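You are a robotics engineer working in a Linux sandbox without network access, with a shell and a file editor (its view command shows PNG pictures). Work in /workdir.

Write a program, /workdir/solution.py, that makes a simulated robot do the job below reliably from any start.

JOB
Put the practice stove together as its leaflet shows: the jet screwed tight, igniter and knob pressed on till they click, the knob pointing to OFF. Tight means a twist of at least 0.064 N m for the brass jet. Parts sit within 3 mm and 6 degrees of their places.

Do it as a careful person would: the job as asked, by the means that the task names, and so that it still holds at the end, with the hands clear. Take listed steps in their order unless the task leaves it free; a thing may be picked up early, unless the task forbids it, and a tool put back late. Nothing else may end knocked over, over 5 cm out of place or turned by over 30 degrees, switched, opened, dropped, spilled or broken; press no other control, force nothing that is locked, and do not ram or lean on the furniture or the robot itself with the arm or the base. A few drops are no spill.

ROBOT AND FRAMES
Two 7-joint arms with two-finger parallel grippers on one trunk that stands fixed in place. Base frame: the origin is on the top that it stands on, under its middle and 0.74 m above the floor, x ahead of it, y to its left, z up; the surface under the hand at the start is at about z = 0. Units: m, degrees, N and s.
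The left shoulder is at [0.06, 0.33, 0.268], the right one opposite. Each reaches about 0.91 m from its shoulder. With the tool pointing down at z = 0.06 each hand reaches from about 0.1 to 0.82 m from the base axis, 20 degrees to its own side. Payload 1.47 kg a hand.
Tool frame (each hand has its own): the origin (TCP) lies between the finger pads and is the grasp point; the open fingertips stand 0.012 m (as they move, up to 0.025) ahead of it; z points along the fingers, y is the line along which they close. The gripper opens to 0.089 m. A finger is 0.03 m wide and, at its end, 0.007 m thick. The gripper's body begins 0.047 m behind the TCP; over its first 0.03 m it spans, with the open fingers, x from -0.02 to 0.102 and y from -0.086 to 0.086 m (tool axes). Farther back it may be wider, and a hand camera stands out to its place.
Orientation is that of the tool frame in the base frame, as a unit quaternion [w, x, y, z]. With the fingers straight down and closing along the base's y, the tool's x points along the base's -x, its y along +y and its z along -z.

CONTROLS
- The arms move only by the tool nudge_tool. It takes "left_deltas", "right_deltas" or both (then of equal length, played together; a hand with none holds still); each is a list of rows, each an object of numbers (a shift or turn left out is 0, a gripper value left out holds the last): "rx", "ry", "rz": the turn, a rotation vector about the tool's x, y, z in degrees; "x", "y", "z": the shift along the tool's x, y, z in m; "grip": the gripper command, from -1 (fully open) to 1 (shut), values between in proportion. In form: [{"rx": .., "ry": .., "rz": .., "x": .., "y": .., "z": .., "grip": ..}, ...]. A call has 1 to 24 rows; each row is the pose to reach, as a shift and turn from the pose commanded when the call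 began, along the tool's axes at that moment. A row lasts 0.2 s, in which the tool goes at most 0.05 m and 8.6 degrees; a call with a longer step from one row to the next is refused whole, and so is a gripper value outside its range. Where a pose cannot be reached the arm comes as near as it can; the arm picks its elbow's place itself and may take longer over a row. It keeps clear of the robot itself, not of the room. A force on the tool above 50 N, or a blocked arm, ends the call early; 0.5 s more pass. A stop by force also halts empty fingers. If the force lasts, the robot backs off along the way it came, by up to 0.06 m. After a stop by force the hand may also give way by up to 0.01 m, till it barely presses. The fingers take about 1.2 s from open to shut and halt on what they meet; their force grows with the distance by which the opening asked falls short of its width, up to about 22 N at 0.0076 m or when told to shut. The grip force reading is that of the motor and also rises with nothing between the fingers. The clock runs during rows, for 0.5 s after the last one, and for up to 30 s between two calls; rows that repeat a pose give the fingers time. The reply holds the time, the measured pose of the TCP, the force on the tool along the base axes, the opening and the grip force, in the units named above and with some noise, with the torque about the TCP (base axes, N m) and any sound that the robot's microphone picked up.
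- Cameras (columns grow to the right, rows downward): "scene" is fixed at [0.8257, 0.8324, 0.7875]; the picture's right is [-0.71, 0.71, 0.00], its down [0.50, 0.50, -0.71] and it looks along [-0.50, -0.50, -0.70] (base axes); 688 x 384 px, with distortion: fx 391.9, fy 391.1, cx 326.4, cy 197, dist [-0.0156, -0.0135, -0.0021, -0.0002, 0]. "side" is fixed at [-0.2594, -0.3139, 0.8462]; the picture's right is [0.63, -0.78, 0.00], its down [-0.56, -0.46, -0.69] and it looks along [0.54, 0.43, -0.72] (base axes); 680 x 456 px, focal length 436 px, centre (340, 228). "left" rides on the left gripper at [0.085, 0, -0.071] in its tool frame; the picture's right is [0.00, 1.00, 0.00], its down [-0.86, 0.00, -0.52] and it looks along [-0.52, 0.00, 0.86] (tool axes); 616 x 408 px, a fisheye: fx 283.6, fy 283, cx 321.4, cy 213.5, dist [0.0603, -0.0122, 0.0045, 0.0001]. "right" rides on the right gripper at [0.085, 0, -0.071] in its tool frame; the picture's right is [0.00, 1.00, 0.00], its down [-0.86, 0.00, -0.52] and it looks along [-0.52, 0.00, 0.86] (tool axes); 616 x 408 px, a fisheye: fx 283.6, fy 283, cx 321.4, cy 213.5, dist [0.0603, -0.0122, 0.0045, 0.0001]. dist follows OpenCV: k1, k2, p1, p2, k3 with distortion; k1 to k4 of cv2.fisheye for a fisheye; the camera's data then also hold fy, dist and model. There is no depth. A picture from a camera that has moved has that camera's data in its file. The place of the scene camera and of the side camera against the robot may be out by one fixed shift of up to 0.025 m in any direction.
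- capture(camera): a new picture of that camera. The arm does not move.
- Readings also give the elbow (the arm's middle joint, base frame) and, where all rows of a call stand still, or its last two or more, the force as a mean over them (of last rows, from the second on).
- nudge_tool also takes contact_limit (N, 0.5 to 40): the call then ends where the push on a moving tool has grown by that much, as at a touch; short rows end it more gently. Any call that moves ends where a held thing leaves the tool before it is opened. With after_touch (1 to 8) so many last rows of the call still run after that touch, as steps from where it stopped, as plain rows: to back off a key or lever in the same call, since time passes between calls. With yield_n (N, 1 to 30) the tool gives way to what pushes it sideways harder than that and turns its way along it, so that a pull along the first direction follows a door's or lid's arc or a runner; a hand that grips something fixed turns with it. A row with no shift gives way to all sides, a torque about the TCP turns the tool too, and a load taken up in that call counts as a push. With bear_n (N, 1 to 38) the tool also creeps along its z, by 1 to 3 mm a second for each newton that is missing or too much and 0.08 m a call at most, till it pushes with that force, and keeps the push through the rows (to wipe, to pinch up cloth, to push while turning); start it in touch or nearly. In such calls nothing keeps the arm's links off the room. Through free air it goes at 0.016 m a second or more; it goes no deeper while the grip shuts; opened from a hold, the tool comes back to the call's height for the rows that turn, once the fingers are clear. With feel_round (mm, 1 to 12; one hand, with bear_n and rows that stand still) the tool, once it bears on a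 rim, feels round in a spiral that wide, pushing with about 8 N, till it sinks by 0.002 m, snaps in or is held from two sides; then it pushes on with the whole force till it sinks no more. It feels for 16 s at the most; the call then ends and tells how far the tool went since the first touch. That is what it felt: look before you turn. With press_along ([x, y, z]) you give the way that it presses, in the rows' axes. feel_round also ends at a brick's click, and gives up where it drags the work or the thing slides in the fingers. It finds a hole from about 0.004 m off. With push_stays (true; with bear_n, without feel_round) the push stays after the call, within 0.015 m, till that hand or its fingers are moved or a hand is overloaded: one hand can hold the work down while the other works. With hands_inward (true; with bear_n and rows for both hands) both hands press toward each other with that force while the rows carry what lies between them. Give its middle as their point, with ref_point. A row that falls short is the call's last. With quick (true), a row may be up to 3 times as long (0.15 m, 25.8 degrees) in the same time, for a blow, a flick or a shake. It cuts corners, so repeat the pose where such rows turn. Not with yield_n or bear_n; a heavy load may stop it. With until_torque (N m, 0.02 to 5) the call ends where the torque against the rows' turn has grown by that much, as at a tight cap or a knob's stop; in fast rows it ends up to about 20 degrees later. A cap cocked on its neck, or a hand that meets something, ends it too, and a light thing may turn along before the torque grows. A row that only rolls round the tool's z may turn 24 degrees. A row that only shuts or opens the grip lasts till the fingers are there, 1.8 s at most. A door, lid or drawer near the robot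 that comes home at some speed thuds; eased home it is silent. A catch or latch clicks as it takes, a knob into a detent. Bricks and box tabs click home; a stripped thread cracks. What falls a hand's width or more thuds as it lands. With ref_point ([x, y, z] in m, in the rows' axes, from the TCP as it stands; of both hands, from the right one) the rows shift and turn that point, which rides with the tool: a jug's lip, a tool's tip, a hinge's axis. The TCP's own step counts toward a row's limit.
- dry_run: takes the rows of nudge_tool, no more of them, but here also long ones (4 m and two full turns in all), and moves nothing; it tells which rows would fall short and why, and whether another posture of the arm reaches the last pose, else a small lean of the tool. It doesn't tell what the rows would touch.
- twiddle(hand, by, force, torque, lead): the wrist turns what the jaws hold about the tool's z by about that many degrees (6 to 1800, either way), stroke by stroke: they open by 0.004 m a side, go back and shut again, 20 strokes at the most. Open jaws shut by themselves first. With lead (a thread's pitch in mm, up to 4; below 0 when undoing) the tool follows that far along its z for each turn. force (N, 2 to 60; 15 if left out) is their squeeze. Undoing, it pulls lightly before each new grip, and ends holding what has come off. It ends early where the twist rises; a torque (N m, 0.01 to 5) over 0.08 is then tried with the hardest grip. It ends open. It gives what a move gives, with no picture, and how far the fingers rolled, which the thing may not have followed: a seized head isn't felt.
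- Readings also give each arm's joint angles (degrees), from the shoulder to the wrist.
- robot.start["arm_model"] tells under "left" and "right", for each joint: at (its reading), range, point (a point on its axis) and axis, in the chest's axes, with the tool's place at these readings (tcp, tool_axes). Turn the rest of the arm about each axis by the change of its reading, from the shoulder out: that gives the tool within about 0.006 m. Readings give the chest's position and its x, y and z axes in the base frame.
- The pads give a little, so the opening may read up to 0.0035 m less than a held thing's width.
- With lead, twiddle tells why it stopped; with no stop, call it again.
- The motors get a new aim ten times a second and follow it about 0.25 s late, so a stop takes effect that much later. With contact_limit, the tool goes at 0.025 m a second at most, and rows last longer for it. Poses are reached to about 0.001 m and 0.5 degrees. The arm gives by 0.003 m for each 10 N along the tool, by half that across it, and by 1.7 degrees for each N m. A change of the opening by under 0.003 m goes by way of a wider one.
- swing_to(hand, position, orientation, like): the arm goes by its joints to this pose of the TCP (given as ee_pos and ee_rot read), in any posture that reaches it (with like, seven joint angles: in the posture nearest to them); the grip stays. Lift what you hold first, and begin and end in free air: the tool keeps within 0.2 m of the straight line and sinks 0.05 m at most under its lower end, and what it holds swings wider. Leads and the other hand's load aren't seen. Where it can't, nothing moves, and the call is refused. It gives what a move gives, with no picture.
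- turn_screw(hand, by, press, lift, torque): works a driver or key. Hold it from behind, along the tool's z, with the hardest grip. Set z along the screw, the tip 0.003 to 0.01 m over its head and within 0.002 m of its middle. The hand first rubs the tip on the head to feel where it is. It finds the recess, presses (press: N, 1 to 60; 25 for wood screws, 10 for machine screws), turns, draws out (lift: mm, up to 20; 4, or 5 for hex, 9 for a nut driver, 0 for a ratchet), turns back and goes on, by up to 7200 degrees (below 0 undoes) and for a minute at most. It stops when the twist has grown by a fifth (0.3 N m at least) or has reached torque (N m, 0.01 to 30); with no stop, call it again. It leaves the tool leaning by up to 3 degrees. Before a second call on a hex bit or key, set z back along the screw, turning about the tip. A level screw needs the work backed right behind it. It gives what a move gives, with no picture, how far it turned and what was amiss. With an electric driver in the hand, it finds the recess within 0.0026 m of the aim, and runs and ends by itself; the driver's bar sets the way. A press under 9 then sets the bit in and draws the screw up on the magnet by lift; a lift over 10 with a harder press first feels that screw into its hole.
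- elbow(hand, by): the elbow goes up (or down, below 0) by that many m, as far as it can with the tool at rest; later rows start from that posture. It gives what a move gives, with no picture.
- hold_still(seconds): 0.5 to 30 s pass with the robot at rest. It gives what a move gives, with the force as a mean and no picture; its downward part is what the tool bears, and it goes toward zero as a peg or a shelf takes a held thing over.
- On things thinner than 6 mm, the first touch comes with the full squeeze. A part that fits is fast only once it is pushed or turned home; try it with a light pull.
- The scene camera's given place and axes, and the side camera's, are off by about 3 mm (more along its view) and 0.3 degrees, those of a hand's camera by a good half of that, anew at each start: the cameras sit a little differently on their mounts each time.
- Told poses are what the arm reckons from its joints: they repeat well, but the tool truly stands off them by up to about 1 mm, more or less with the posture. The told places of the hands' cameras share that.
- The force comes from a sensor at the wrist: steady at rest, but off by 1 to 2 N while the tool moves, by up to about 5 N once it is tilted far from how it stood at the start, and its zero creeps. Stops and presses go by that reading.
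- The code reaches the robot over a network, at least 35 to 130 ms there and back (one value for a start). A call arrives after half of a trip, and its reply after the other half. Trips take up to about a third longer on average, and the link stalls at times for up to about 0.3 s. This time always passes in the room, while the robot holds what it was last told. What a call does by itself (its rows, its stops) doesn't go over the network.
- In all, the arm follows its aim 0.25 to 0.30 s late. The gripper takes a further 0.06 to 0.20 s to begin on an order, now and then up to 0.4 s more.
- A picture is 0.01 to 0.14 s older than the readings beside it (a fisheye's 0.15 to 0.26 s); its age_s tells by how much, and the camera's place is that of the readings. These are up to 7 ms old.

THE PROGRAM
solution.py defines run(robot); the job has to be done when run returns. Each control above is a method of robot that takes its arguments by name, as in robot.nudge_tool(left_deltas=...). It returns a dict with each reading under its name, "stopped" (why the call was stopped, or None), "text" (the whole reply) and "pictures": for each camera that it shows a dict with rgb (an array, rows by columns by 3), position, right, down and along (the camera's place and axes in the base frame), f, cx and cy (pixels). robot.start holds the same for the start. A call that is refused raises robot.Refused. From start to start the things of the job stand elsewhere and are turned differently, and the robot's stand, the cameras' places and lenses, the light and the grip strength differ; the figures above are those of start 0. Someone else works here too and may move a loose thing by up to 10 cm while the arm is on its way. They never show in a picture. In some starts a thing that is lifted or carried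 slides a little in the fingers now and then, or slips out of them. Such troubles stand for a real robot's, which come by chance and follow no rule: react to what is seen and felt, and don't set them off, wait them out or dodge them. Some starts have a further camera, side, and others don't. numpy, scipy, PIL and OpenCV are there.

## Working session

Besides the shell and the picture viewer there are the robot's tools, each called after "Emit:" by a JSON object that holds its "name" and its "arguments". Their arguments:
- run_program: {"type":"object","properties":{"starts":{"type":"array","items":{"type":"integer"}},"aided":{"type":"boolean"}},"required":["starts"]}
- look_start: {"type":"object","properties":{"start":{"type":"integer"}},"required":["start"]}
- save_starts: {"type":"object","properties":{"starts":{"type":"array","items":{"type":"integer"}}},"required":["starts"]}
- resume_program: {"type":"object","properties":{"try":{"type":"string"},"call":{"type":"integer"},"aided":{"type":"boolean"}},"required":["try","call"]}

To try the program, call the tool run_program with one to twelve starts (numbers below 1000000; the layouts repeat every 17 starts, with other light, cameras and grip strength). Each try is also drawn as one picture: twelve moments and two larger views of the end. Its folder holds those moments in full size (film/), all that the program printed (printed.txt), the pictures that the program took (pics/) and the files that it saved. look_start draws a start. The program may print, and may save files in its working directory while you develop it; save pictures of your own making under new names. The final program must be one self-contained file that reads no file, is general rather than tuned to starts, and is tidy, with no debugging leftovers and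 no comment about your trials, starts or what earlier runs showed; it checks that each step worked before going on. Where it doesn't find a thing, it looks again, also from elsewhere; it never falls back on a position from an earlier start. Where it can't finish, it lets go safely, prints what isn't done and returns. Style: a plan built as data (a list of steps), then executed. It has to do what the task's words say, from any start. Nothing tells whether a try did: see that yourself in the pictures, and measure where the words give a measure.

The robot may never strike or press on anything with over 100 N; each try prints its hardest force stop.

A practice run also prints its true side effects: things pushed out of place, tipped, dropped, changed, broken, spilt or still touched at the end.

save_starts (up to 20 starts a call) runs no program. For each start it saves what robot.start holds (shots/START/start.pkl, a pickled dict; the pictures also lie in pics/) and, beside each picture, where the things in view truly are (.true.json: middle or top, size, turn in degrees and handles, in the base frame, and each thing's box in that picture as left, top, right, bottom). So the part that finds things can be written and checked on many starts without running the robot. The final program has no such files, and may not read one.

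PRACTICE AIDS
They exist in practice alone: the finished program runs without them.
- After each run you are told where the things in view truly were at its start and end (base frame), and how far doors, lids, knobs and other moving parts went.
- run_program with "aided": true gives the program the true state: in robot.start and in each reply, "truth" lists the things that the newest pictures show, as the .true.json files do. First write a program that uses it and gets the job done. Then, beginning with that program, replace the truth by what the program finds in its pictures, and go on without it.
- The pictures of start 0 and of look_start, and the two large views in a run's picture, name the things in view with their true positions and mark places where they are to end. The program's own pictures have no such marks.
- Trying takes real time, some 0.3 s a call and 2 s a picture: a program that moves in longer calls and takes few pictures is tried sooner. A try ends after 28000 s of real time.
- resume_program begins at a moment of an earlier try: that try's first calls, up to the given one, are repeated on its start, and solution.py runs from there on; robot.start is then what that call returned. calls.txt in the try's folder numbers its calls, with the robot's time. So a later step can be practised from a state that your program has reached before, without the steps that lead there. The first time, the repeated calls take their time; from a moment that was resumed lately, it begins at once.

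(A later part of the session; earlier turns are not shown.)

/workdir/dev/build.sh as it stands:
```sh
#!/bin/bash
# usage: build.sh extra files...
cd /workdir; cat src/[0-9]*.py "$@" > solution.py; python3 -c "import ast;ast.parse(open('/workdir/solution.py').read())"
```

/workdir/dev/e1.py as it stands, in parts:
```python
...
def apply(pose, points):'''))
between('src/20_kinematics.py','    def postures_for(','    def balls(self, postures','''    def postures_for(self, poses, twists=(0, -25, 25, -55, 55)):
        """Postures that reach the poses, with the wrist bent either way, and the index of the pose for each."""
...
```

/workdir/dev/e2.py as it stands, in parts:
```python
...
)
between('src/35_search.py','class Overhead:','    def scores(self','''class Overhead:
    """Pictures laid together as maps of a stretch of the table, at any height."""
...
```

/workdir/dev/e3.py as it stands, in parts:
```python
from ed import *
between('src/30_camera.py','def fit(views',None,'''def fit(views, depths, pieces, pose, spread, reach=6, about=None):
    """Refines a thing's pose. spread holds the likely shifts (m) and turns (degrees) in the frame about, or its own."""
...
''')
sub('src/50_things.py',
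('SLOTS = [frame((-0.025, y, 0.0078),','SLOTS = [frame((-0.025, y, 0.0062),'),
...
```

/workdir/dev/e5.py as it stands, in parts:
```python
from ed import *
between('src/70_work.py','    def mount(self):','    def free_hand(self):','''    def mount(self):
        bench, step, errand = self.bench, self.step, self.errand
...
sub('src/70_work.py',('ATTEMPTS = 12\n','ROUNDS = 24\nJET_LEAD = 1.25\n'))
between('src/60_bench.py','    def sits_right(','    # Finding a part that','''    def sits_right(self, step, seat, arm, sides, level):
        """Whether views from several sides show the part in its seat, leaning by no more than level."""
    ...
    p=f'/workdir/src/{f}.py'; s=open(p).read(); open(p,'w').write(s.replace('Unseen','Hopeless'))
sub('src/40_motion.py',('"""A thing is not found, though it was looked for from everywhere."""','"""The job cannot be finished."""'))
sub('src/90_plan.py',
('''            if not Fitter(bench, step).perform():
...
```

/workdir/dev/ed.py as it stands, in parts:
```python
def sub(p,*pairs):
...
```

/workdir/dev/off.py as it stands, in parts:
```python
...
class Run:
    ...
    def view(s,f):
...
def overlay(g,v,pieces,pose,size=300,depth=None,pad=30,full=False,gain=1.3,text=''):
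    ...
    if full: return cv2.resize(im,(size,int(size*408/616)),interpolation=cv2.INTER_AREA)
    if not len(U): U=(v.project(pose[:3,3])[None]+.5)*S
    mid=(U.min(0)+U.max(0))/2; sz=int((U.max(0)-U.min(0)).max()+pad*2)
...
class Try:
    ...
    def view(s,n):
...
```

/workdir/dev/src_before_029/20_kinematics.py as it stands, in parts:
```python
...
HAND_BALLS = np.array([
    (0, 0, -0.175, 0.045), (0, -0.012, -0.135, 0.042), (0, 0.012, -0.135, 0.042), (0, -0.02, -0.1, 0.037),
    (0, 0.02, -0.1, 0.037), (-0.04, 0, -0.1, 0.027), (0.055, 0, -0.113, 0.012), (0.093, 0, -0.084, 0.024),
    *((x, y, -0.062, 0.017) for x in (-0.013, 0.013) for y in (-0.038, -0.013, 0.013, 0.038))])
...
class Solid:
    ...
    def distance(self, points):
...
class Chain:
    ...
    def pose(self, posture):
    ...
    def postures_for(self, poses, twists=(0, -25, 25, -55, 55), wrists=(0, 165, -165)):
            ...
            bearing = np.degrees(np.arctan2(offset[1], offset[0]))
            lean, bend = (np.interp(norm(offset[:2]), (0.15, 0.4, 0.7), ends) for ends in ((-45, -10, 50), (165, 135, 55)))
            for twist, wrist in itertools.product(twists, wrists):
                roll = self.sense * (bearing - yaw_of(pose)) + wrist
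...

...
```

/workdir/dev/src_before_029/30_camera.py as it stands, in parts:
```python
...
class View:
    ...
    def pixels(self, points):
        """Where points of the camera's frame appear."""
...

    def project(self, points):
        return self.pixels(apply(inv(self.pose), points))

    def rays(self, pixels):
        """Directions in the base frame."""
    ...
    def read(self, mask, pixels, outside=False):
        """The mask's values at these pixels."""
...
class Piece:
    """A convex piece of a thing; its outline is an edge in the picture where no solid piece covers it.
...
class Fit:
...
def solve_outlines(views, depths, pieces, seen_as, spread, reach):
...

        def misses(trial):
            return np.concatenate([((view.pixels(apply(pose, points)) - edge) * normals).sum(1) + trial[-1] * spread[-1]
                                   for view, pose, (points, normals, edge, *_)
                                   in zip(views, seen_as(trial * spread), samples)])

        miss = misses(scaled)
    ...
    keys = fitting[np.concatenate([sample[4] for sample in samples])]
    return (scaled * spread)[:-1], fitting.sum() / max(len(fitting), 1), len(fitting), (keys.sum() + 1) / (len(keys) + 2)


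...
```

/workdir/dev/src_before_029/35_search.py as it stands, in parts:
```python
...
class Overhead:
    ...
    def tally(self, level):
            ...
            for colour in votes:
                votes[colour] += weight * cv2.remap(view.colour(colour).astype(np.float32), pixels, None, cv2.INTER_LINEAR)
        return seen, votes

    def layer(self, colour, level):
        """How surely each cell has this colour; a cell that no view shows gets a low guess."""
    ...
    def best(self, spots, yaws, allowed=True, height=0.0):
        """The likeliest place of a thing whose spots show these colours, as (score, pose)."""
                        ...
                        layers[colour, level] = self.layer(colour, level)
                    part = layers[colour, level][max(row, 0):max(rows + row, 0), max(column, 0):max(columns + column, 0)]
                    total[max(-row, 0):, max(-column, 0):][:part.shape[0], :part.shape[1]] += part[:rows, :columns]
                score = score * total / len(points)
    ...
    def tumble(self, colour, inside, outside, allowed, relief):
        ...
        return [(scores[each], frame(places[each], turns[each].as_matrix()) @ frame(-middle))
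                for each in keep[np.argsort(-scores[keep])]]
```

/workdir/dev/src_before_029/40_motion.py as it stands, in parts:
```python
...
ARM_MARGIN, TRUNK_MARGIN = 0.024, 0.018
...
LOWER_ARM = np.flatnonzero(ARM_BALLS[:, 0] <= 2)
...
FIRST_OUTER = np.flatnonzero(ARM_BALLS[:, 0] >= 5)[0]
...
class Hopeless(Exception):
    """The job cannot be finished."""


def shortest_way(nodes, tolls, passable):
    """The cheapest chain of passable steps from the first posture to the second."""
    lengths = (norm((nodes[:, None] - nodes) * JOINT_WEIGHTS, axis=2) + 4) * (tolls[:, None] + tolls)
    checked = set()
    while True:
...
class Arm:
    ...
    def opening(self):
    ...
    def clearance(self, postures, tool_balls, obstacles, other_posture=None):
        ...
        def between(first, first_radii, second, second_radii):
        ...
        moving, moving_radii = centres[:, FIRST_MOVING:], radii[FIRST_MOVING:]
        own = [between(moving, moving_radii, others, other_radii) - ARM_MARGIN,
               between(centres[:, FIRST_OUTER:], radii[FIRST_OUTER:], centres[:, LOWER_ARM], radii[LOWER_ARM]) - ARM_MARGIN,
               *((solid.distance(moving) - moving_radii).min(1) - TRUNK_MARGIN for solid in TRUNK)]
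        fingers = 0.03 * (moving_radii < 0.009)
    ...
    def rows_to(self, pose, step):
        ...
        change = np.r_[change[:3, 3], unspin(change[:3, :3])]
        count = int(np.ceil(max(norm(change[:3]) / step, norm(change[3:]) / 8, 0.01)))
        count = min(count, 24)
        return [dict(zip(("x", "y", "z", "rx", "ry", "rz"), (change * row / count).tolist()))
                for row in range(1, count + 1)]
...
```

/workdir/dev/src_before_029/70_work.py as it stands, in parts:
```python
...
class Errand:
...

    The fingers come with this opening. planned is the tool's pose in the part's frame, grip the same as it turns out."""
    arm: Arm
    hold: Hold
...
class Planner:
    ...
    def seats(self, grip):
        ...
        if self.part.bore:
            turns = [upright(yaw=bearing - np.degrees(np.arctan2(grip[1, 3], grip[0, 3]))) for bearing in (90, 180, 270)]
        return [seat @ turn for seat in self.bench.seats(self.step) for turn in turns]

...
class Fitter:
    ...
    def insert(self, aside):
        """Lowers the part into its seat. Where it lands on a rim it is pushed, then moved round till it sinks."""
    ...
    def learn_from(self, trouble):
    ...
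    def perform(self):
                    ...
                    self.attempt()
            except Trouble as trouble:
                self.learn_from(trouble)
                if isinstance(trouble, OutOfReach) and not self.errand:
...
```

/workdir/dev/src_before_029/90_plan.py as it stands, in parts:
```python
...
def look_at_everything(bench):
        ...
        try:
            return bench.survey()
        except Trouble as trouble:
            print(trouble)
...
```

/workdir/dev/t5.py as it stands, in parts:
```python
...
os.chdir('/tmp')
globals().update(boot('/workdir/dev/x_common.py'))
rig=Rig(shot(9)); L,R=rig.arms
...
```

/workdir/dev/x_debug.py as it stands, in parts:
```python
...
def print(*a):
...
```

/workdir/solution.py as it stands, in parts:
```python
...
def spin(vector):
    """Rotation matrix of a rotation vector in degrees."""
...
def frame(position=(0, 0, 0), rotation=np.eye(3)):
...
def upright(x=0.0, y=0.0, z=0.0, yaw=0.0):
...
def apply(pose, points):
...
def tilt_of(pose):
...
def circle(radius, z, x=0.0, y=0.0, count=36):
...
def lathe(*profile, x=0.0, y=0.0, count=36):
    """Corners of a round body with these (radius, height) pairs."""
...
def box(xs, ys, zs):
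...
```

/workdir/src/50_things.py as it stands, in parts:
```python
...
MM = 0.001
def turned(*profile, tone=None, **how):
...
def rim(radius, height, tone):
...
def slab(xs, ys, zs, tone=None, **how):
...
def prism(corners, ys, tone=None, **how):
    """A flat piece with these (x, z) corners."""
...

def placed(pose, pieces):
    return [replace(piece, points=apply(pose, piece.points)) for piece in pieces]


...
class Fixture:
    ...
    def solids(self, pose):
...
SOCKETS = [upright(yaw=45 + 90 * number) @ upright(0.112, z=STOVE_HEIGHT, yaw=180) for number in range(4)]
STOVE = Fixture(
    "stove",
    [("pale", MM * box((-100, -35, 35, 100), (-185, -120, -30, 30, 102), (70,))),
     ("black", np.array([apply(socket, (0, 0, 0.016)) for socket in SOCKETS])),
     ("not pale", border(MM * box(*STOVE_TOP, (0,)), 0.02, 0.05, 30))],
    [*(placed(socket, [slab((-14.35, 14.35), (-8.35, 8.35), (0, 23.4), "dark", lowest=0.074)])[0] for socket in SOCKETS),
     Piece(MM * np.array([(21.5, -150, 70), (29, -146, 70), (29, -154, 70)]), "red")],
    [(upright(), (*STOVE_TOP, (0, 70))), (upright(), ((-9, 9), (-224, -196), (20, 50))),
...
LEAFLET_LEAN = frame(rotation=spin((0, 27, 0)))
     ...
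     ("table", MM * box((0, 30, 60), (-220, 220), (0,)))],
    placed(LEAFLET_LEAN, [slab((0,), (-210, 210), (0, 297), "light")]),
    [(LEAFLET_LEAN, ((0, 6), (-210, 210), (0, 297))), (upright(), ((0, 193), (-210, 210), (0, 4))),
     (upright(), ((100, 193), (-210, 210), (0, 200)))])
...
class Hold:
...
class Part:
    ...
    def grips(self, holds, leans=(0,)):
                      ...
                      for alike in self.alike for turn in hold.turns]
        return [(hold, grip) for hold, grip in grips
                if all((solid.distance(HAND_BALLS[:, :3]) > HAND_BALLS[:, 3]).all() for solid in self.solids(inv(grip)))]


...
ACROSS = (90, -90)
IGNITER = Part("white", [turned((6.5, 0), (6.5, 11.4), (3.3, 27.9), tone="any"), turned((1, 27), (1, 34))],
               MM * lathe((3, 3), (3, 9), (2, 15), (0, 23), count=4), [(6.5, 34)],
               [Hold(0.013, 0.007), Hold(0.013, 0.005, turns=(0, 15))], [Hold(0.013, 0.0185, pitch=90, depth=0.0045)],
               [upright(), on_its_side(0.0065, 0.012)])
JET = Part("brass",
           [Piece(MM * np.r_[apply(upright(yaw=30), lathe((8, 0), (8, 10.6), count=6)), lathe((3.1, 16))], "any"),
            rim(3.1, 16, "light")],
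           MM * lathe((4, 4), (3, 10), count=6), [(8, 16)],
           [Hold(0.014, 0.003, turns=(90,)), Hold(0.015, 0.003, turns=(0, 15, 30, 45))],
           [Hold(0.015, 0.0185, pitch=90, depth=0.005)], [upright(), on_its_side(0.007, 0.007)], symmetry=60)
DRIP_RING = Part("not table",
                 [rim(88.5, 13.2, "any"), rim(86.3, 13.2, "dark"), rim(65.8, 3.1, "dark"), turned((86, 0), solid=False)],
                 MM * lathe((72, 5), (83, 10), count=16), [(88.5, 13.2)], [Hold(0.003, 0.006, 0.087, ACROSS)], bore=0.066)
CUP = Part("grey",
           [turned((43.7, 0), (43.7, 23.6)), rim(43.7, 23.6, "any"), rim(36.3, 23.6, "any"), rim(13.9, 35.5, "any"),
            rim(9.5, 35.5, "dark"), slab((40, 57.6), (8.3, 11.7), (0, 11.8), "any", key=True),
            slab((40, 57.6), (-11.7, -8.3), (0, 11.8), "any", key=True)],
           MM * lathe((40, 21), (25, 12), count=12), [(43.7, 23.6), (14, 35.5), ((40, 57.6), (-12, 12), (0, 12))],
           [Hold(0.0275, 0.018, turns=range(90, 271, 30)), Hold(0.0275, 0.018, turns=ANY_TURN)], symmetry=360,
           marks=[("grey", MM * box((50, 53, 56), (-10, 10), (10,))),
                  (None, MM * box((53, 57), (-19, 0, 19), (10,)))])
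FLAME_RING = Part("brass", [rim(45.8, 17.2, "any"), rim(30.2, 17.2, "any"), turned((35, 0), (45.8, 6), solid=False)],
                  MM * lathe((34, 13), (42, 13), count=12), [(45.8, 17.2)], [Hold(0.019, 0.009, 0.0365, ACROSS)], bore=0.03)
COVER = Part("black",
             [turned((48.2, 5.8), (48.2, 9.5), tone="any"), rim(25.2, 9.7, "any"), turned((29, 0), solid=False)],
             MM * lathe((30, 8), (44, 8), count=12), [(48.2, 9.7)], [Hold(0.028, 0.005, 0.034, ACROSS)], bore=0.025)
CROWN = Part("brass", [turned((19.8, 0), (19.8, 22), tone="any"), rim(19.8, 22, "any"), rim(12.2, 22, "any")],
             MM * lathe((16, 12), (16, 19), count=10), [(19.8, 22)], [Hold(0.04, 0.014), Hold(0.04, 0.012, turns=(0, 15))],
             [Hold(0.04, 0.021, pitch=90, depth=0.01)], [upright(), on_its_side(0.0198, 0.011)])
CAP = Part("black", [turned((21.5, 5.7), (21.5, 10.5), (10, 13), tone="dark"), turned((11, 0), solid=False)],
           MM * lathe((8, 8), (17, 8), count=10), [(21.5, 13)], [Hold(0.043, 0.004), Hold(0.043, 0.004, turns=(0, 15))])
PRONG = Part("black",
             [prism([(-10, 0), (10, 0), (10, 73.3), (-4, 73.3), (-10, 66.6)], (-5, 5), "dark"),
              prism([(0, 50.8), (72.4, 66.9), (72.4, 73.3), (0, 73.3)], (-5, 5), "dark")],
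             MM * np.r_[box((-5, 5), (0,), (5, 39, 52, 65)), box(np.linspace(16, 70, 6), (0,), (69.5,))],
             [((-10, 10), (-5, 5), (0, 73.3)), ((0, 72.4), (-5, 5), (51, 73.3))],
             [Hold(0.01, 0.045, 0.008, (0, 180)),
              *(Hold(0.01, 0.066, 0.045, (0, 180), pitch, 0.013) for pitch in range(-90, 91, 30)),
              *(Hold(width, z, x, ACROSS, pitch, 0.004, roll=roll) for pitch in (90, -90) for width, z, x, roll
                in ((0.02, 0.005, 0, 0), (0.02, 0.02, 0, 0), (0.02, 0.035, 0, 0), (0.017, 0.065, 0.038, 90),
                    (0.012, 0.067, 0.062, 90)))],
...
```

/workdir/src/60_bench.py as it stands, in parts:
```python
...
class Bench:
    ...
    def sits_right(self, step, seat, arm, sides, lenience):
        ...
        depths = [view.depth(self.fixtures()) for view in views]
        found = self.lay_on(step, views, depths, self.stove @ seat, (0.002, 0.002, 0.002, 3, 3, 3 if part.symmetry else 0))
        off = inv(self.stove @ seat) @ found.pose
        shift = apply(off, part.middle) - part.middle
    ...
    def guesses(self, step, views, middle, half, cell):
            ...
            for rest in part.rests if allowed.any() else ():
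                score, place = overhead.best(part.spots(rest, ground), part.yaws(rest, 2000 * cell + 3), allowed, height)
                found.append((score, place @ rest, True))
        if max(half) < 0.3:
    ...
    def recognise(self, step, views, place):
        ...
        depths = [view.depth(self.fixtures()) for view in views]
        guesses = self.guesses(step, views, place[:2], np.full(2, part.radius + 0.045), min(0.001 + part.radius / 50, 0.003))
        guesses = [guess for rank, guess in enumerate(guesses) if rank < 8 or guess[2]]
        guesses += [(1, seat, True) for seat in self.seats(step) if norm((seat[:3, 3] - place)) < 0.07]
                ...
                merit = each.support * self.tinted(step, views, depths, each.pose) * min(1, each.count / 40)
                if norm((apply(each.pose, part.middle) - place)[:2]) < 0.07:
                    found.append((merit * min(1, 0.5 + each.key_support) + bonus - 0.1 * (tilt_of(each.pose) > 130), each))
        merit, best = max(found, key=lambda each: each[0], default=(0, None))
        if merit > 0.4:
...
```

```bash
cd /workdir/dev; cat > /tmp/e.py <<'EOF'
import sys; sys.path.insert(0,'/workdir/dev')
from ed import *
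sub('src/20_kinematics.py',
("""            lean, bend = (np.interp(norm(offset[:2]), (0.15, 0.4, 0.7), ends) for ends in ((-45, -10, 50), (165, 135, 55)))
""","""            lean = np.interp(norm(offset[:2]), (0.15, 0.4, 0.7), (-45, -10, 50))
            bend = np.interp(norm(offset[:2]), (0.15, 0.4, 0.7), (165, 135, 55))
"""))
sub('src/30_camera.py',
("""    def project(self, points):
        return self.pixels(apply(inv(self.pose), points))

""",""),
("""    return (scaled * spread)[:-1], fitting.sum() / max(len(fitting), 1), len(fitting), (keys.sum() + 1) / (len(keys) + 2)
""","""    support, key_support = fitting.sum() / max(len(fitting), 1), (keys.sum() + 1) / (len(keys) + 2)
    return (scaled * spread)[:-1], support, len(fitting), key_support
"""),
("""        def misses(trial):
            return np.concatenate([((view.pixels(apply(pose, points)) - edge) * normals).sum(1) + trial[-1] * spread[-1]
                                   for view, pose, (points, normals, edge, *_)
                                   in zip(views, seen_as(trial * spread), samples)])
""","""        def misses(guess):
            return np.concatenate([((view.pixels(apply(pose, points)) - edge) * normals).sum(1) + guess[-1] * spread[-1]
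                                   for view, pose, (points, normals, edge, *_)
                                   in zip(views, seen_as(guess * spread), samples)])
"""))
sub('src/35_search.py',
("""                votes[colour] += weight * cv2.remap(view.colour(colour).astype(np.float32), pixels, None, cv2.INTER_LINEAR)
""","""                mask = view.colour(colour).astype(np.float32)
                votes[colour] += weight * cv2.remap(mask, pixels, None, cv2.INTER_LINEAR)
"""),
("""                    part = layers[colour, level][max(row, 0):max(rows + row, 0), max(column, 0):max(columns + column, 0)]
""","""                    layer = layers[colour, level]
                    part = layer[max(row, 0):max(rows + row, 0), max(column, 0):max(columns + column, 0)]
"""),
("""                for each in keep[np.argsort(-scores[keep])]]
""","""                for each in keep[np.argsort(-scores[keep])]]


"""))
sub('src/40_motion.py',
("""        own = [between(moving, moving_radii, others, other_radii) - ARM_MARGIN,
               between(centres[:, FIRST_OUTER:], radii[FIRST_OUTER:], centres[:, LOWER_ARM], radii[LOWER_ARM]) - ARM_MARGIN,
""","""        outer, outer_radii = centres[:, FIRST_OUTER:], radii[FIRST_OUTER:]
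        own = [between(moving, moving_radii, others, other_radii) - ARM_MARGIN,
               between(outer, outer_radii, centres[:, LOWER_ARM], radii[LOWER_ARM]) - ARM_MARGIN,
"""),
('''    """The job cannot be finished."""

''','''    """The job cannot be finished."""


# Besides the troubles, what a poor picture can make the geometry raise.
MISHAPS = (Trouble, ValueError, IndexError, cv2.error)

'''),
("""        count = int(np.ceil(max(norm(change[:3]) / step, norm(change[3:]) / 8, 0.01)))
        count = min(count, 24)
""","""        count = min(int(np.ceil(max(norm(change[:3]) / step, norm(change[3:]) / 8, 0.01))), 24)
"""))
sub('src/50_things.py',
("""    [*(placed(socket, [slab((-14.35, 14.35), (-8.35, 8.35), (0, 23.4), "dark", lowest=0.074)])[0] for socket in SOCKETS),
""","""    [*(placed(socket, slab((-14.35, 14.35), (-8.35, 8.35), (0, 23.4), "dark", lowest=0.074)) for socket in SOCKETS),
"""),
("""def placed(pose, pieces):
    return [replace(piece, points=apply(pose, piece.points)) for piece in pieces]
""","""def placed(pose, piece):
    return replace(piece, points=apply(pose, piece.points))
"""),
("""    placed(LEAFLET_LEAN, [slab((0,), (-210, 210), (0, 297), "light")]),
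""","""    [placed(LEAFLET_LEAN, slab((0,), (-210, 210), (0, 297), "light"))],
"""),
("""        return [(hold, grip) for hold, grip in grips
                if all((solid.distance(HAND_BALLS[:, :3]) > HAND_BALLS[:, 3]).all() for solid in self.solids(inv(grip)))]
""","""        centres, radii = HAND_BALLS[:, :3], HAND_BALLS[:, 3]
        return [(hold, grip) for hold, grip in grips
                if all((solid.distance(centres) > radii).all() for solid in self.solids(inv(grip)))]
"""))
between('src/50_things.py','IGNITER = Part(',None,'''IGNITER = Part(
    colour="white",
    pieces=[turned((6.5, 0), (6.5, 11.4), (3.3, 27.9), tone="any"), turned((1, 27), (1, 34))],
    core=MM * lathe((3, 3), (3, 9), (2, 15), (0, 23), count=4),
    bulk=[(6.5, 34)],
    holds=[Hold(0.013, 0.007), Hold(0.013, 0.005, turns=(0, 15))],
    side_holds=[Hold(0.013, 0.0185, pitch=90, depth=0.0045)],
    rests=[upright(), on_its_side(0.0065, 0.012)])
JET = Part(
    colour="brass",
    pieces=[Piece(MM * np.r_[apply(upright(yaw=30), lathe((8, 0), (8, 10.6), count=6)), lathe((3.1, 16))], "any"),
            rim(3.1, 16, "light")],
    core=MM * lathe((4, 4), (3, 10), count=6),
    bulk=[(8, 16)],
    holds=[Hold(0.014, 0.003, turns=(90,)), Hold(0.015, 0.003, turns=(0, 15, 30, 45))],
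    side_holds=[Hold(0.015, 0.0185, pitch=90, depth=0.005)],
    rests=[upright(), on_its_side(0.007, 0.007)],
    symmetry=60)
DRIP_RING = Part(
    colour="not table",
    pieces=[rim(88.5, 13.2, "any"), rim(86.3, 13.2, "dark"), rim(65.8, 3.1, "dark"), turned((86, 0), solid=False)],
    core=MM * lathe((72, 5), (83, 10), count=16),
    bulk=[(88.5, 13.2)],
    holds=[Hold(0.003, 0.006, 0.087, ACROSS)],
    bore=0.066)
CUP = Part(
    colour="grey",
    pieces=[turned((43.7, 0), (43.7, 23.6)), rim(43.7, 23.6, "any"), rim(36.3, 23.6, "any"), rim(13.9, 35.5, "any"),
            rim(9.5, 35.5, "dark"), slab((40, 57.6), (8.3, 11.7), (0, 11.8), "any", key=True),
            slab((40, 57.6), (-11.7, -8.3), (0, 11.8), "any", key=True)],
    core=MM * lathe((40, 21), (25, 12), count=12),
    bulk=[(43.7, 23.6), (14, 35.5), ((40, 57.6), (-12, 12), (0, 12))],
    holds=[Hold(0.0275, 0.018, turns=range(90, 271, 30)), Hold(0.0275, 0.018, turns=ANY_TURN)],
    symmetry=360,
    marks=[("grey", MM * box((50, 53, 56), (-10, 10), (10,))), (None, MM * box((53, 57), (-19, 0, 19), (10,)))])
FLAME_RING = Part(
    colour="brass",
    pieces=[rim(45.8, 17.2, "any"), rim(30.2, 17.2, "any"), turned((35, 0), (45.8, 6), solid=False)],
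    core=MM * lathe((34, 13), (42, 13), count=12),
    bulk=[(45.8, 17.2)],
    holds=[Hold(0.019, 0.009, 0.0365, ACROSS)],
    bore=0.03)
COVER = Part(
    colour="black",
    pieces=[turned((48.2, 5.8), (48.2, 9.5), tone="any"), rim(25.2, 9.7, "any"), turned((29, 0), solid=False)],
    core=MM * lathe((30, 8), (44, 8), count=12),
    bulk=[(48.2, 9.7)],
    holds=[Hold(0.028, 0.005, 0.034, ACROSS)],
    bore=0.025)
CROWN = Part(
    colour="brass",
    pieces=[turned((19.8, 0), (19.8, 22), tone="any"), rim(19.8, 22, "any"), rim(12.2, 22, "any")],
    core=MM * lathe((16, 12), (16, 19), count=10),
    bulk=[(19.8, 22)],
    holds=[Hold(0.04, 0.014), Hold(0.04, 0.012, turns=(0, 15))],
    side_holds=[Hold(0.04, 0.021, pitch=90, depth=0.01)],
    rests=[upright(), on_its_side(0.0198, 0.011)])
CAP = Part(
    colour="black",
    pieces=[turned((21.5, 5.7), (21.5, 10.5), (10, 13), tone="dark"), turned((11, 0), solid=False)],
    core=MM * lathe((8, 8), (17, 8), count=10),
    bulk=[(21.5, 13)],
    holds=[Hold(0.043, 0.004), Hold(0.043, 0.004, turns=(0, 15))])
PRONG = Part(
    colour="black",
    pieces=[prism([(-10, 0), (10, 0), (10, 73.3), (-4, 73.3), (-10, 66.6)], (-5, 5), "dark"),
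            prism([(0, 50.8), (72.4, 66.9), (72.4, 73.3), (0, 73.3)], (-5, 5), "dark")],
    core=MM * np.r_[box((-5, 5), (0,), (5, 39, 52, 65)), box(np.linspace(16, 70, 6), (0,), (69.5,))],
    bulk=[((-10, 10), (-5, 5), (0, 73.3)), ((0, 72.4), (-5, 5), (51, 73.3))],
    holds=[Hold(0.01, 0.045, 0.008, (0, 180)),
           *(Hold(0.01, 0.066, 0.045, (0, 180), pitch, 0.013) for pitch in range(-90, 91, 30)),
           *(Hold(width, z, x, ACROSS, pitch, 0.004, roll=roll) for pitch in (90, -90) for width, z, x, roll
             in ((0.02, 0.005, 0, 0), (0.02, 0.02, 0, 0), (0.02, 0.035, 0, 0), (0.017, 0.065, 0.038, 90),
                 (0.012, 0.067, 0.062, 90)))],
    side_holds=[*(Hold(0.01, 0.059, 0.012, (0, 180), pitch, 0.013) for pitch in range(-90, 91, 15)),
                Hold(0.02, 0.0228, 0, ACROSS, -45, -0.0086), Hold(0.02, 0.0288, 0, ACROSS, -60, -0.0035, 0.004),
                Hold(0.02, 0.0288, 0, ACROSS, 60, -0.0035, 0.004), Hold(0.02, 0.033, 0, ACROSS, 90, 0.0045, 0.008)],
    rests=[frame((-0.045, 0, 0.0073), spin((0, 47, 0))), frame((0.037, 0, 0.01), spin((0, -90, 0))),
           *(frame((-0.02, side * 0.05, 0.005), spin((side * 90, 0, 0))) for side in (1, -1))],
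    symmetry=360)
KNOB = Part(
    colour="red",
    pieces=[turned((18.9, 0), (18.9, 7.9), tone="red"),
            prism([(-17.7, 6), (17.7, 6), (17.7, 24.4), (15.5, 26.9), (-15.5, 26.9), (-17.7, 24.4)],
                  (-5.9, 5.9), "red"),
            slab((2.7, 15.9), (-1.7, 1.7), (26.9,), "light", solid=False, key=True)],
    core=MM * np.r_[circle(14, 5, count=10), box((-14, -7), (-3, 3), (24,))],
    bulk=[(18.9, 26.9)],
    holds=[Hold(0.013, 0.013, turns=(0, 180)), Hold(0.0378, 0.002, turns=ANY_TURN)],
    side_holds=[Hold(0.0378, 0.0185, 0, ANY_TURN, 90, 0.008)],
    symmetry=360,
    marks=[("lightest", MM * box((6, 10, 14), (0,), (27,)))])


''')
sub('src/60_bench.py',
("""        found = self.lay_on(step, views, depths, self.stove @ seat, (0.002, 0.002, 0.002, 3, 3, 3 if part.symmetry else 0))
""","""        spread = (0.002, 0.002, 0.002, 3, 3, 3 if part.symmetry else 0)
        found = self.lay_on(step, views, depths, self.stove @ seat, spread)
"""),
("""                score, place = overhead.best(part.spots(rest, ground), part.yaws(rest, 2000 * cell + 3), allowed, height)
""","""                yaws = part.yaws(rest, 2000 * cell + 3)
                score, place = overhead.best(part.spots(rest, ground), yaws, allowed, height)
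"""),
("""        guesses = self.guesses(step, views, place[:2], np.full(2, part.radius + 0.045), min(0.001 + part.radius / 50, 0.003))
""","""        cell = min(0.001 + part.radius / 50, 0.003)
        guesses = self.guesses(step, views, place[:2], [part.radius + 0.045] * 2, cell)
"""),
("""                if norm((apply(each.pose, part.middle) - place)[:2]) < 0.07:
                    found.append((merit * min(1, 0.5 + each.key_support) + bonus - 0.1 * (tilt_of(each.pose) > 130), each))
""","""                merit *= min(1, 0.5 + each.key_support)
                if norm((apply(each.pose, part.middle) - place)[:2]) < 0.07:
                    found.append((merit + bonus - 0.1 * (tilt_of(each.pose) > 130), each))
"""))
sub('src/70_work.py',
('''    The fingers come with this opening. planned is the tool's pose in the part's frame, grip the same as it turns out."""
''','''    The fingers come with this opening. planned is the tool's pose in the part's frame, and grip the same as it
    turns out to be."""
'''),
("""            turns = [upright(yaw=bearing - np.degrees(np.arctan2(grip[1, 3], grip[0, 3]))) for bearing in (90, 180, 270)]
""","""            held_at = np.degrees(np.arctan2(grip[1, 3], grip[0, 3]))
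            turns = [upright(yaw=bearing - held_at) for bearing in (90, 180, 270)]
"""),
("""            except Trouble as trouble:
                self.learn_from(trouble)""","""            except MISHAPS as trouble:
                self.learn_from(trouble)"""))
sub('src/90_plan.py',
("""            return bench.survey()
        except Trouble as trouble:""","""            return bench.survey()
        except MISHAPS as trouble:"""))
s=open('/workdir/dev/off.py').read().replace("v.project(pose[:3,3])","v.pixels(g['apply'](np.linalg.inv(v.pose),pose[:3,3]))"); open('/workdir/dev/off.py','w').write(s)
EOF
python3 /tmp/e.py; cd ..; dev/build.sh; awk 'length>120{print FILENAME":"FNR": "length": "$0}' src/*.py
# blank-line check before top-level defs / section rules
python3 - <<'EOF'
L=open('/workdir/solution.py').read().split('\n')
for i,l in enumerate(L):
    if l.startswith('# -----') and i>12 and (L[i-1] or L[i-2] or not L[i-3]): print('blank',i+1,l)
    if l.startswith(('def ','class ','@data')) and not L[i-1].startswith('@') and (L[i-1] or (L[i-2] and not L[i-2].startswith('#'))): print('def',i+1,l)
    if l!=l.rstrip(): print('trail',i+1)
EOF
cd dev; python3 - <<'EOF'
# the regrouped part table must equal the old one
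import glob,numpy as np
def load(d):
    g={}
    for f in sorted(glob.glob(d+'/[0-9]*.py')): exec(compile(open(f).read(),f,'exec'),g)
    return g
a,b=load('src_before_029'),load('../src')
import dataclasses
def flat(x):
    if dataclasses.is_dataclass(x): return [flat(getattr(x,f.name)) for f in dataclasses.fields(x)]
    if isinstance(x,np.ndarray): return x.tolist()
    if isinstance(x,(list,tuple,range)): return [flat(y) for y in x]
    return x
for n in 'IGNITER JET DRIP_RING CUP FLAME_RING COVER CROWN CAP PRONG KNOB STOVE LEAFLET'.split(): print(n,flat(a[n])==flat(b[n]),end='; ')
EOF
cat h1.py
```

```text
IGNITER True; JET True; DRIP_RING True; CUP True; FLAME_RING True; COVER True; CROWN True; CAP True; PRONG True; KNOB True; STOVE True; LEAFLET True; # offline planning test: layouts, optionally with the target moved
from off import *
g=boot(); globals().update(g); np.set_printoptions(precision=0,suppress=True,linewidth=200)
TN={'igniter':'spark igniter','jet':'brass jet','flame ring':'brass flame ring','crown':'brass crown','knob':'stove knob'}
def tp(t):
    n=t['name']; p=tpose(g,t)
    if n=='stove leaflet': p=p@upright(0,-.0965,0,90)
    if n=='prong holder': p=p@upright(yaw=90)
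    return p
def world(s):
    rb=shot(s); rig=Rig(rb); b=Bench(rig,PLAN); T={t['name']:tp(t) for t in rb.start['truth']}; G=np.stack(np.meshgrid(np.arange(-.1,.7,.03),np.arange(-.45,.7,.03),0),-1).reshape(-1,3); b.bare_spots=G; b.bare_room=np.minimum(np.minimum(G[:,0]+.1,.7-G[:,0]),np.minimum(G[:,1]+.45,.7-G[:,1]))
    b.note('stove',STOVE,T['practice stove']); b.note('leaflet',LEAFLET,T['stove leaflet']); b.note('prong holder',HOLDER,T['prong holder'])
    for st in PLAN:
        n=TN.get(st.name,st.name)
        if st.part is PRONG: b.note(st.name,st.part,T['prong holder']@SLOTS[int(st.name[-1])-1])
        elif n in T: b.note(st.name,st.part,T[n])
    log=[]
    def setq(arm,q):
        P=arm.chain.pose(q); rig.now[arm.name+'_joint angles']=q; rig.now[arm.name+'_ee_pos']=P[:3,3]; rig.now[arm.name+'_ee_rot']=np.roll(Rotation.from_matrix(P[:3,:3]).as_quat(),1)
    def call(control,**k):
        if control=='swing_to':
            arm=[a for a in rig.arms if a.name==k['hand']][0]; setq(arm,np.array(k['like'])); log.append(k['position'][2])
        if control=='nudge_tool':
            for a in rig.arms:
                rows=k.get(a.name+'_deltas')
                if rows and 'grip' in rows[-1]: rig.now[a.name+'_opening']=(1-rows[-1]['grip'])/2*FULL_OPENING
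        return dict(stopped=None,text='')
    rig.call=call
    for a in rig.arms: setq(a,a.rest)
    return rig,b,None,log
def do(rig,b,W,log,st):
    out=''; W=Fitter(b,st)
    for k in range(3):
        e=W.hover(); e.grip=e.planned; arm=e.arm; lean=180-tilt_of(e.grip); P=b.forget(st.name)
        rig.now[arm.name+'_opening']=e.hold.width; arm.take(st.part.balls(e.grip)); del log[:]
        ok=arm.travel(e.end) or arm.go_to_any([moved(e.goal@e.grip,(st.entry+.035)*UP)]) is not None; arm.take(None)
        if not ok: raise Trouble('no carry')
        out+=arm.name[0]+('F' if e.posture[5]<0 else '')+(f'[lean {lean:.0f} from {P[:2,3]*1000}]' if not e.to_seat or lean>1 else '')+f'{(max(log)-(arm.pose[2,3] if e.to_seat else 0))*100:.0f}/{len(log)} '
        b.note(st.name,st.part,e.goal)
        if e.to_seat: b.seated[st]=inv(b.stove)@e.goal; return out
    raise Trouble('loop')
if __name__=='__main__':
  for s in map(int,sys.argv[1:]):
    rig,b,W,log=world(s); t0=time.time(); out=[]
    for st in PLAN:
        if st.name not in b.poses: out.append(st.name+' unseen'); continue
        P=b.poses[st.name]
        try: out.append(do(rig,b,W,log,st))
        except Trouble as e:
            out.append(f'**{st.name} {P[:2,3]*1000}: {e}**'); P=b.seats(st)[0]; b.note(st.name,st.part,P); b.seated[st]=inv(b.stove)@P
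    print(s,'%.0fs'%(time.time()-t0),'|'.join(out),flush=True)
```

```bash
cd /workdir/dev; (OMP_NUM_THREADS=1 timeout 560 python3 h1.py 0 1 2 3 4 5 6 7 8 > /tmp/h1a.txt 2>&1 &) ; OMP_NUM_THREADS=1 timeout 560 python3 h1.py 9 10 11 12 13 14 15 16 > /tmp/h1b.txt 2>&1; sleep 15; cat /tmp/h1a.txt /tmp/h1b.txt | cut -c1-260; cd ..; dev/build.sh; wc -l solution.py
```

```text
0 23s l5/6 |lF[lean 0 from [165. 201.]]32/18 l5/4 |l12/9 |l[lean 15 from [240. 419.]]12/1 l0/4 |l0/6 |l0/6 |l0/4 |l1/7 |l6/7 |r6/9 |l1/4 |l5/4 |lF[lean 0 from [115. 215.]]14/7 r1/3 
1 59s r5/5 |l[lean 30 from [ -4. 238.]]16/12 r1/6 |l0/7 |lF[lean 0 from [207. 353.]]23/8 l1/8 |l0/11 |rF5/6 |rF[lean 0 from [  23. -204.]]22/12 r5/6 |r[lean 30 from [ 135. -405.]]11/6 r5/6 |r0/7 |r1/5 |l8/8 |l[lean 15 from [ 388. -195.]]8/7 |l0/3 
2 28s l[lean 30 from [138. 399.]]10/3 l5/7 |lF[lean 15 from [130. 237.]]14/8 l5/9 |l12/9 |r1/5 |l0/6 |r1/5 |r0/8 |r1/7 |r0/6 |r0/4 |r5/6 |l2/6 |l[lean 60 from [  90. -231.]]20/7 l0/3 
3 20s l5/3 |l[lean 0 from [481. 124.]]14/2 l5/5 |l0/4 |r0/6 |l0/8 |r1/5 |r0/3 |r0/9 |r0/6 |r0/4 |r5/6 |l1/5 |rF[lean 0 from [ 193. -307.]]10/7 l0/7 
4 26s lF[lean 15 from [164. 271.]]10/5 l5/4 |l[lean 30 from [139. 414.]]10/3 l5/7 |l0/6 |l0/4 |l0/8 |l1/4 |rF9/8 |r1/6 |r0/6 |r0/4 |r5/6 |l5/8 |l[lean 0 from [  57. -126.]]14/5 l0/3 
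9 11s r0/4 |lF7/11 |l5/5 |r0/6 |l0/4 |l0/4 |r1/4 |l0/6 |r0/6 |r0/4 |r5/6 |l0/7 |l0/3 
10 14s r5/5 |l5/4 |l0/6 |r1/4 |l0/7 |r0/6 |r5/7 |r0/5 |r1/6 |r0/5 |r5/8 |r0/4 |l0/4 
11 29s l5/3 |r[lean 8 from [129. 152.]]10/6 r5/5 |l7/7 |lF[lean 0 from [ 69. 506.]]22/6 l1/5 |l0/4 |l1/4 |r2/6 |l0/4 |r0/5 |r5/7 |r0/3 |l3/6 |l[lean 15 from [109.  39.]]11/3 l0/4 
12 14s r0/4 |r5/4 |l1/7 |r0/4 |l0/6 |r0/4 |l0/3 |rF6/6 |r0/5 |r1/6 |r5/8 |r0/4 |r1/4 
13 24s l[lean 30 from [148. 392.]]10/3 l5/8 |l[lean 15 from [233. 410.]]11/3 l5/6 |l5/5 |l0/4 |l0/6 |r1/5 |l0/4 |l12/8 |r0/6 |r0/4 |r5/6 |l0/6 |rF1/11 
14 14s l1/4 |l5/4 |l1/7 |r0/4 |lF6/6 |r0/4 |l2/5 |rF0/6 |r1/6 |r0/4 |r5/8 |r0/3 |r12/4 
15 14s l5/5 |l5/4 |l0/6 |r1/5 |l0/7 |l2/5 |rF1/9 |l1/7 |r0/6 |r5/7 |r0/4 |l0/7 |l0/2 
16 32s r[lean 22 from [105.  14.]]15/7 r5/5 |l5/3 |l0/4 |r1/3 |l2/4 |r0/6 |l5/5 |l[lean 8 from [  79. -140.]]22/8 l0/4 |r0/6 |r0/4 |r5/8 |r0/3 |l0/3 
1990 solution.py
```

```bash
sleep 100; cut -c1-260 /tmp/h1a.txt | tail -4; grep -c '\*\*' /tmp/h1a.txt /tmp/h1b.txt; pgrep -f h1.py; cd /workdir; grep -c "pickle\|log(" solution.py; cp solution.py dev/solution_029.py
```

```text
5 25s lF2/9 |r[lean 8 from [ 96. 143.]]21/4 r5/4 |l0/6 |r5/6 |l0/8 |l1/4 |r0/3 |r1/7 |r0/6 |r0/4 |r5/6 |l1/5 |l[lean 0 from [124.  12.]]14/5 l0/4 
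6 27s l5/3 |l[lean 0 from [471. 143.]]14/3 l5/4 |l0/6 |r1/5 |l0/7 |r1/6 |l[lean 8 from [  97. -149.]]15/6 l1/4 |l[lean 15 from [ 187. -220.]]7/3 l1/7 |r0/6 |r0/4 |r5/6 |l0/6 |l0/2 
7 21s lF7/6 |r5/4 |l0/6 |r1/4 |l0/8 |l[lean 15 from [   9. -188.]]31/9 l0/4 |r1/6 |l0/4 |r0/6 |r0/5 |r5/8 |r0/3 |l0/6 
8 19s r0/3 |l[lean 8 from [120. -15.]]21/9 l5/8 |l12/5 |r1/5 |l0/8 |r1/5 |r0/6 |rF8/6 |r5/5 |r0/6 |r5/8 |l3/7 |rF1/8 
/tmp/h1a.txt:0
/tmp/h1b.txt:0
0
```

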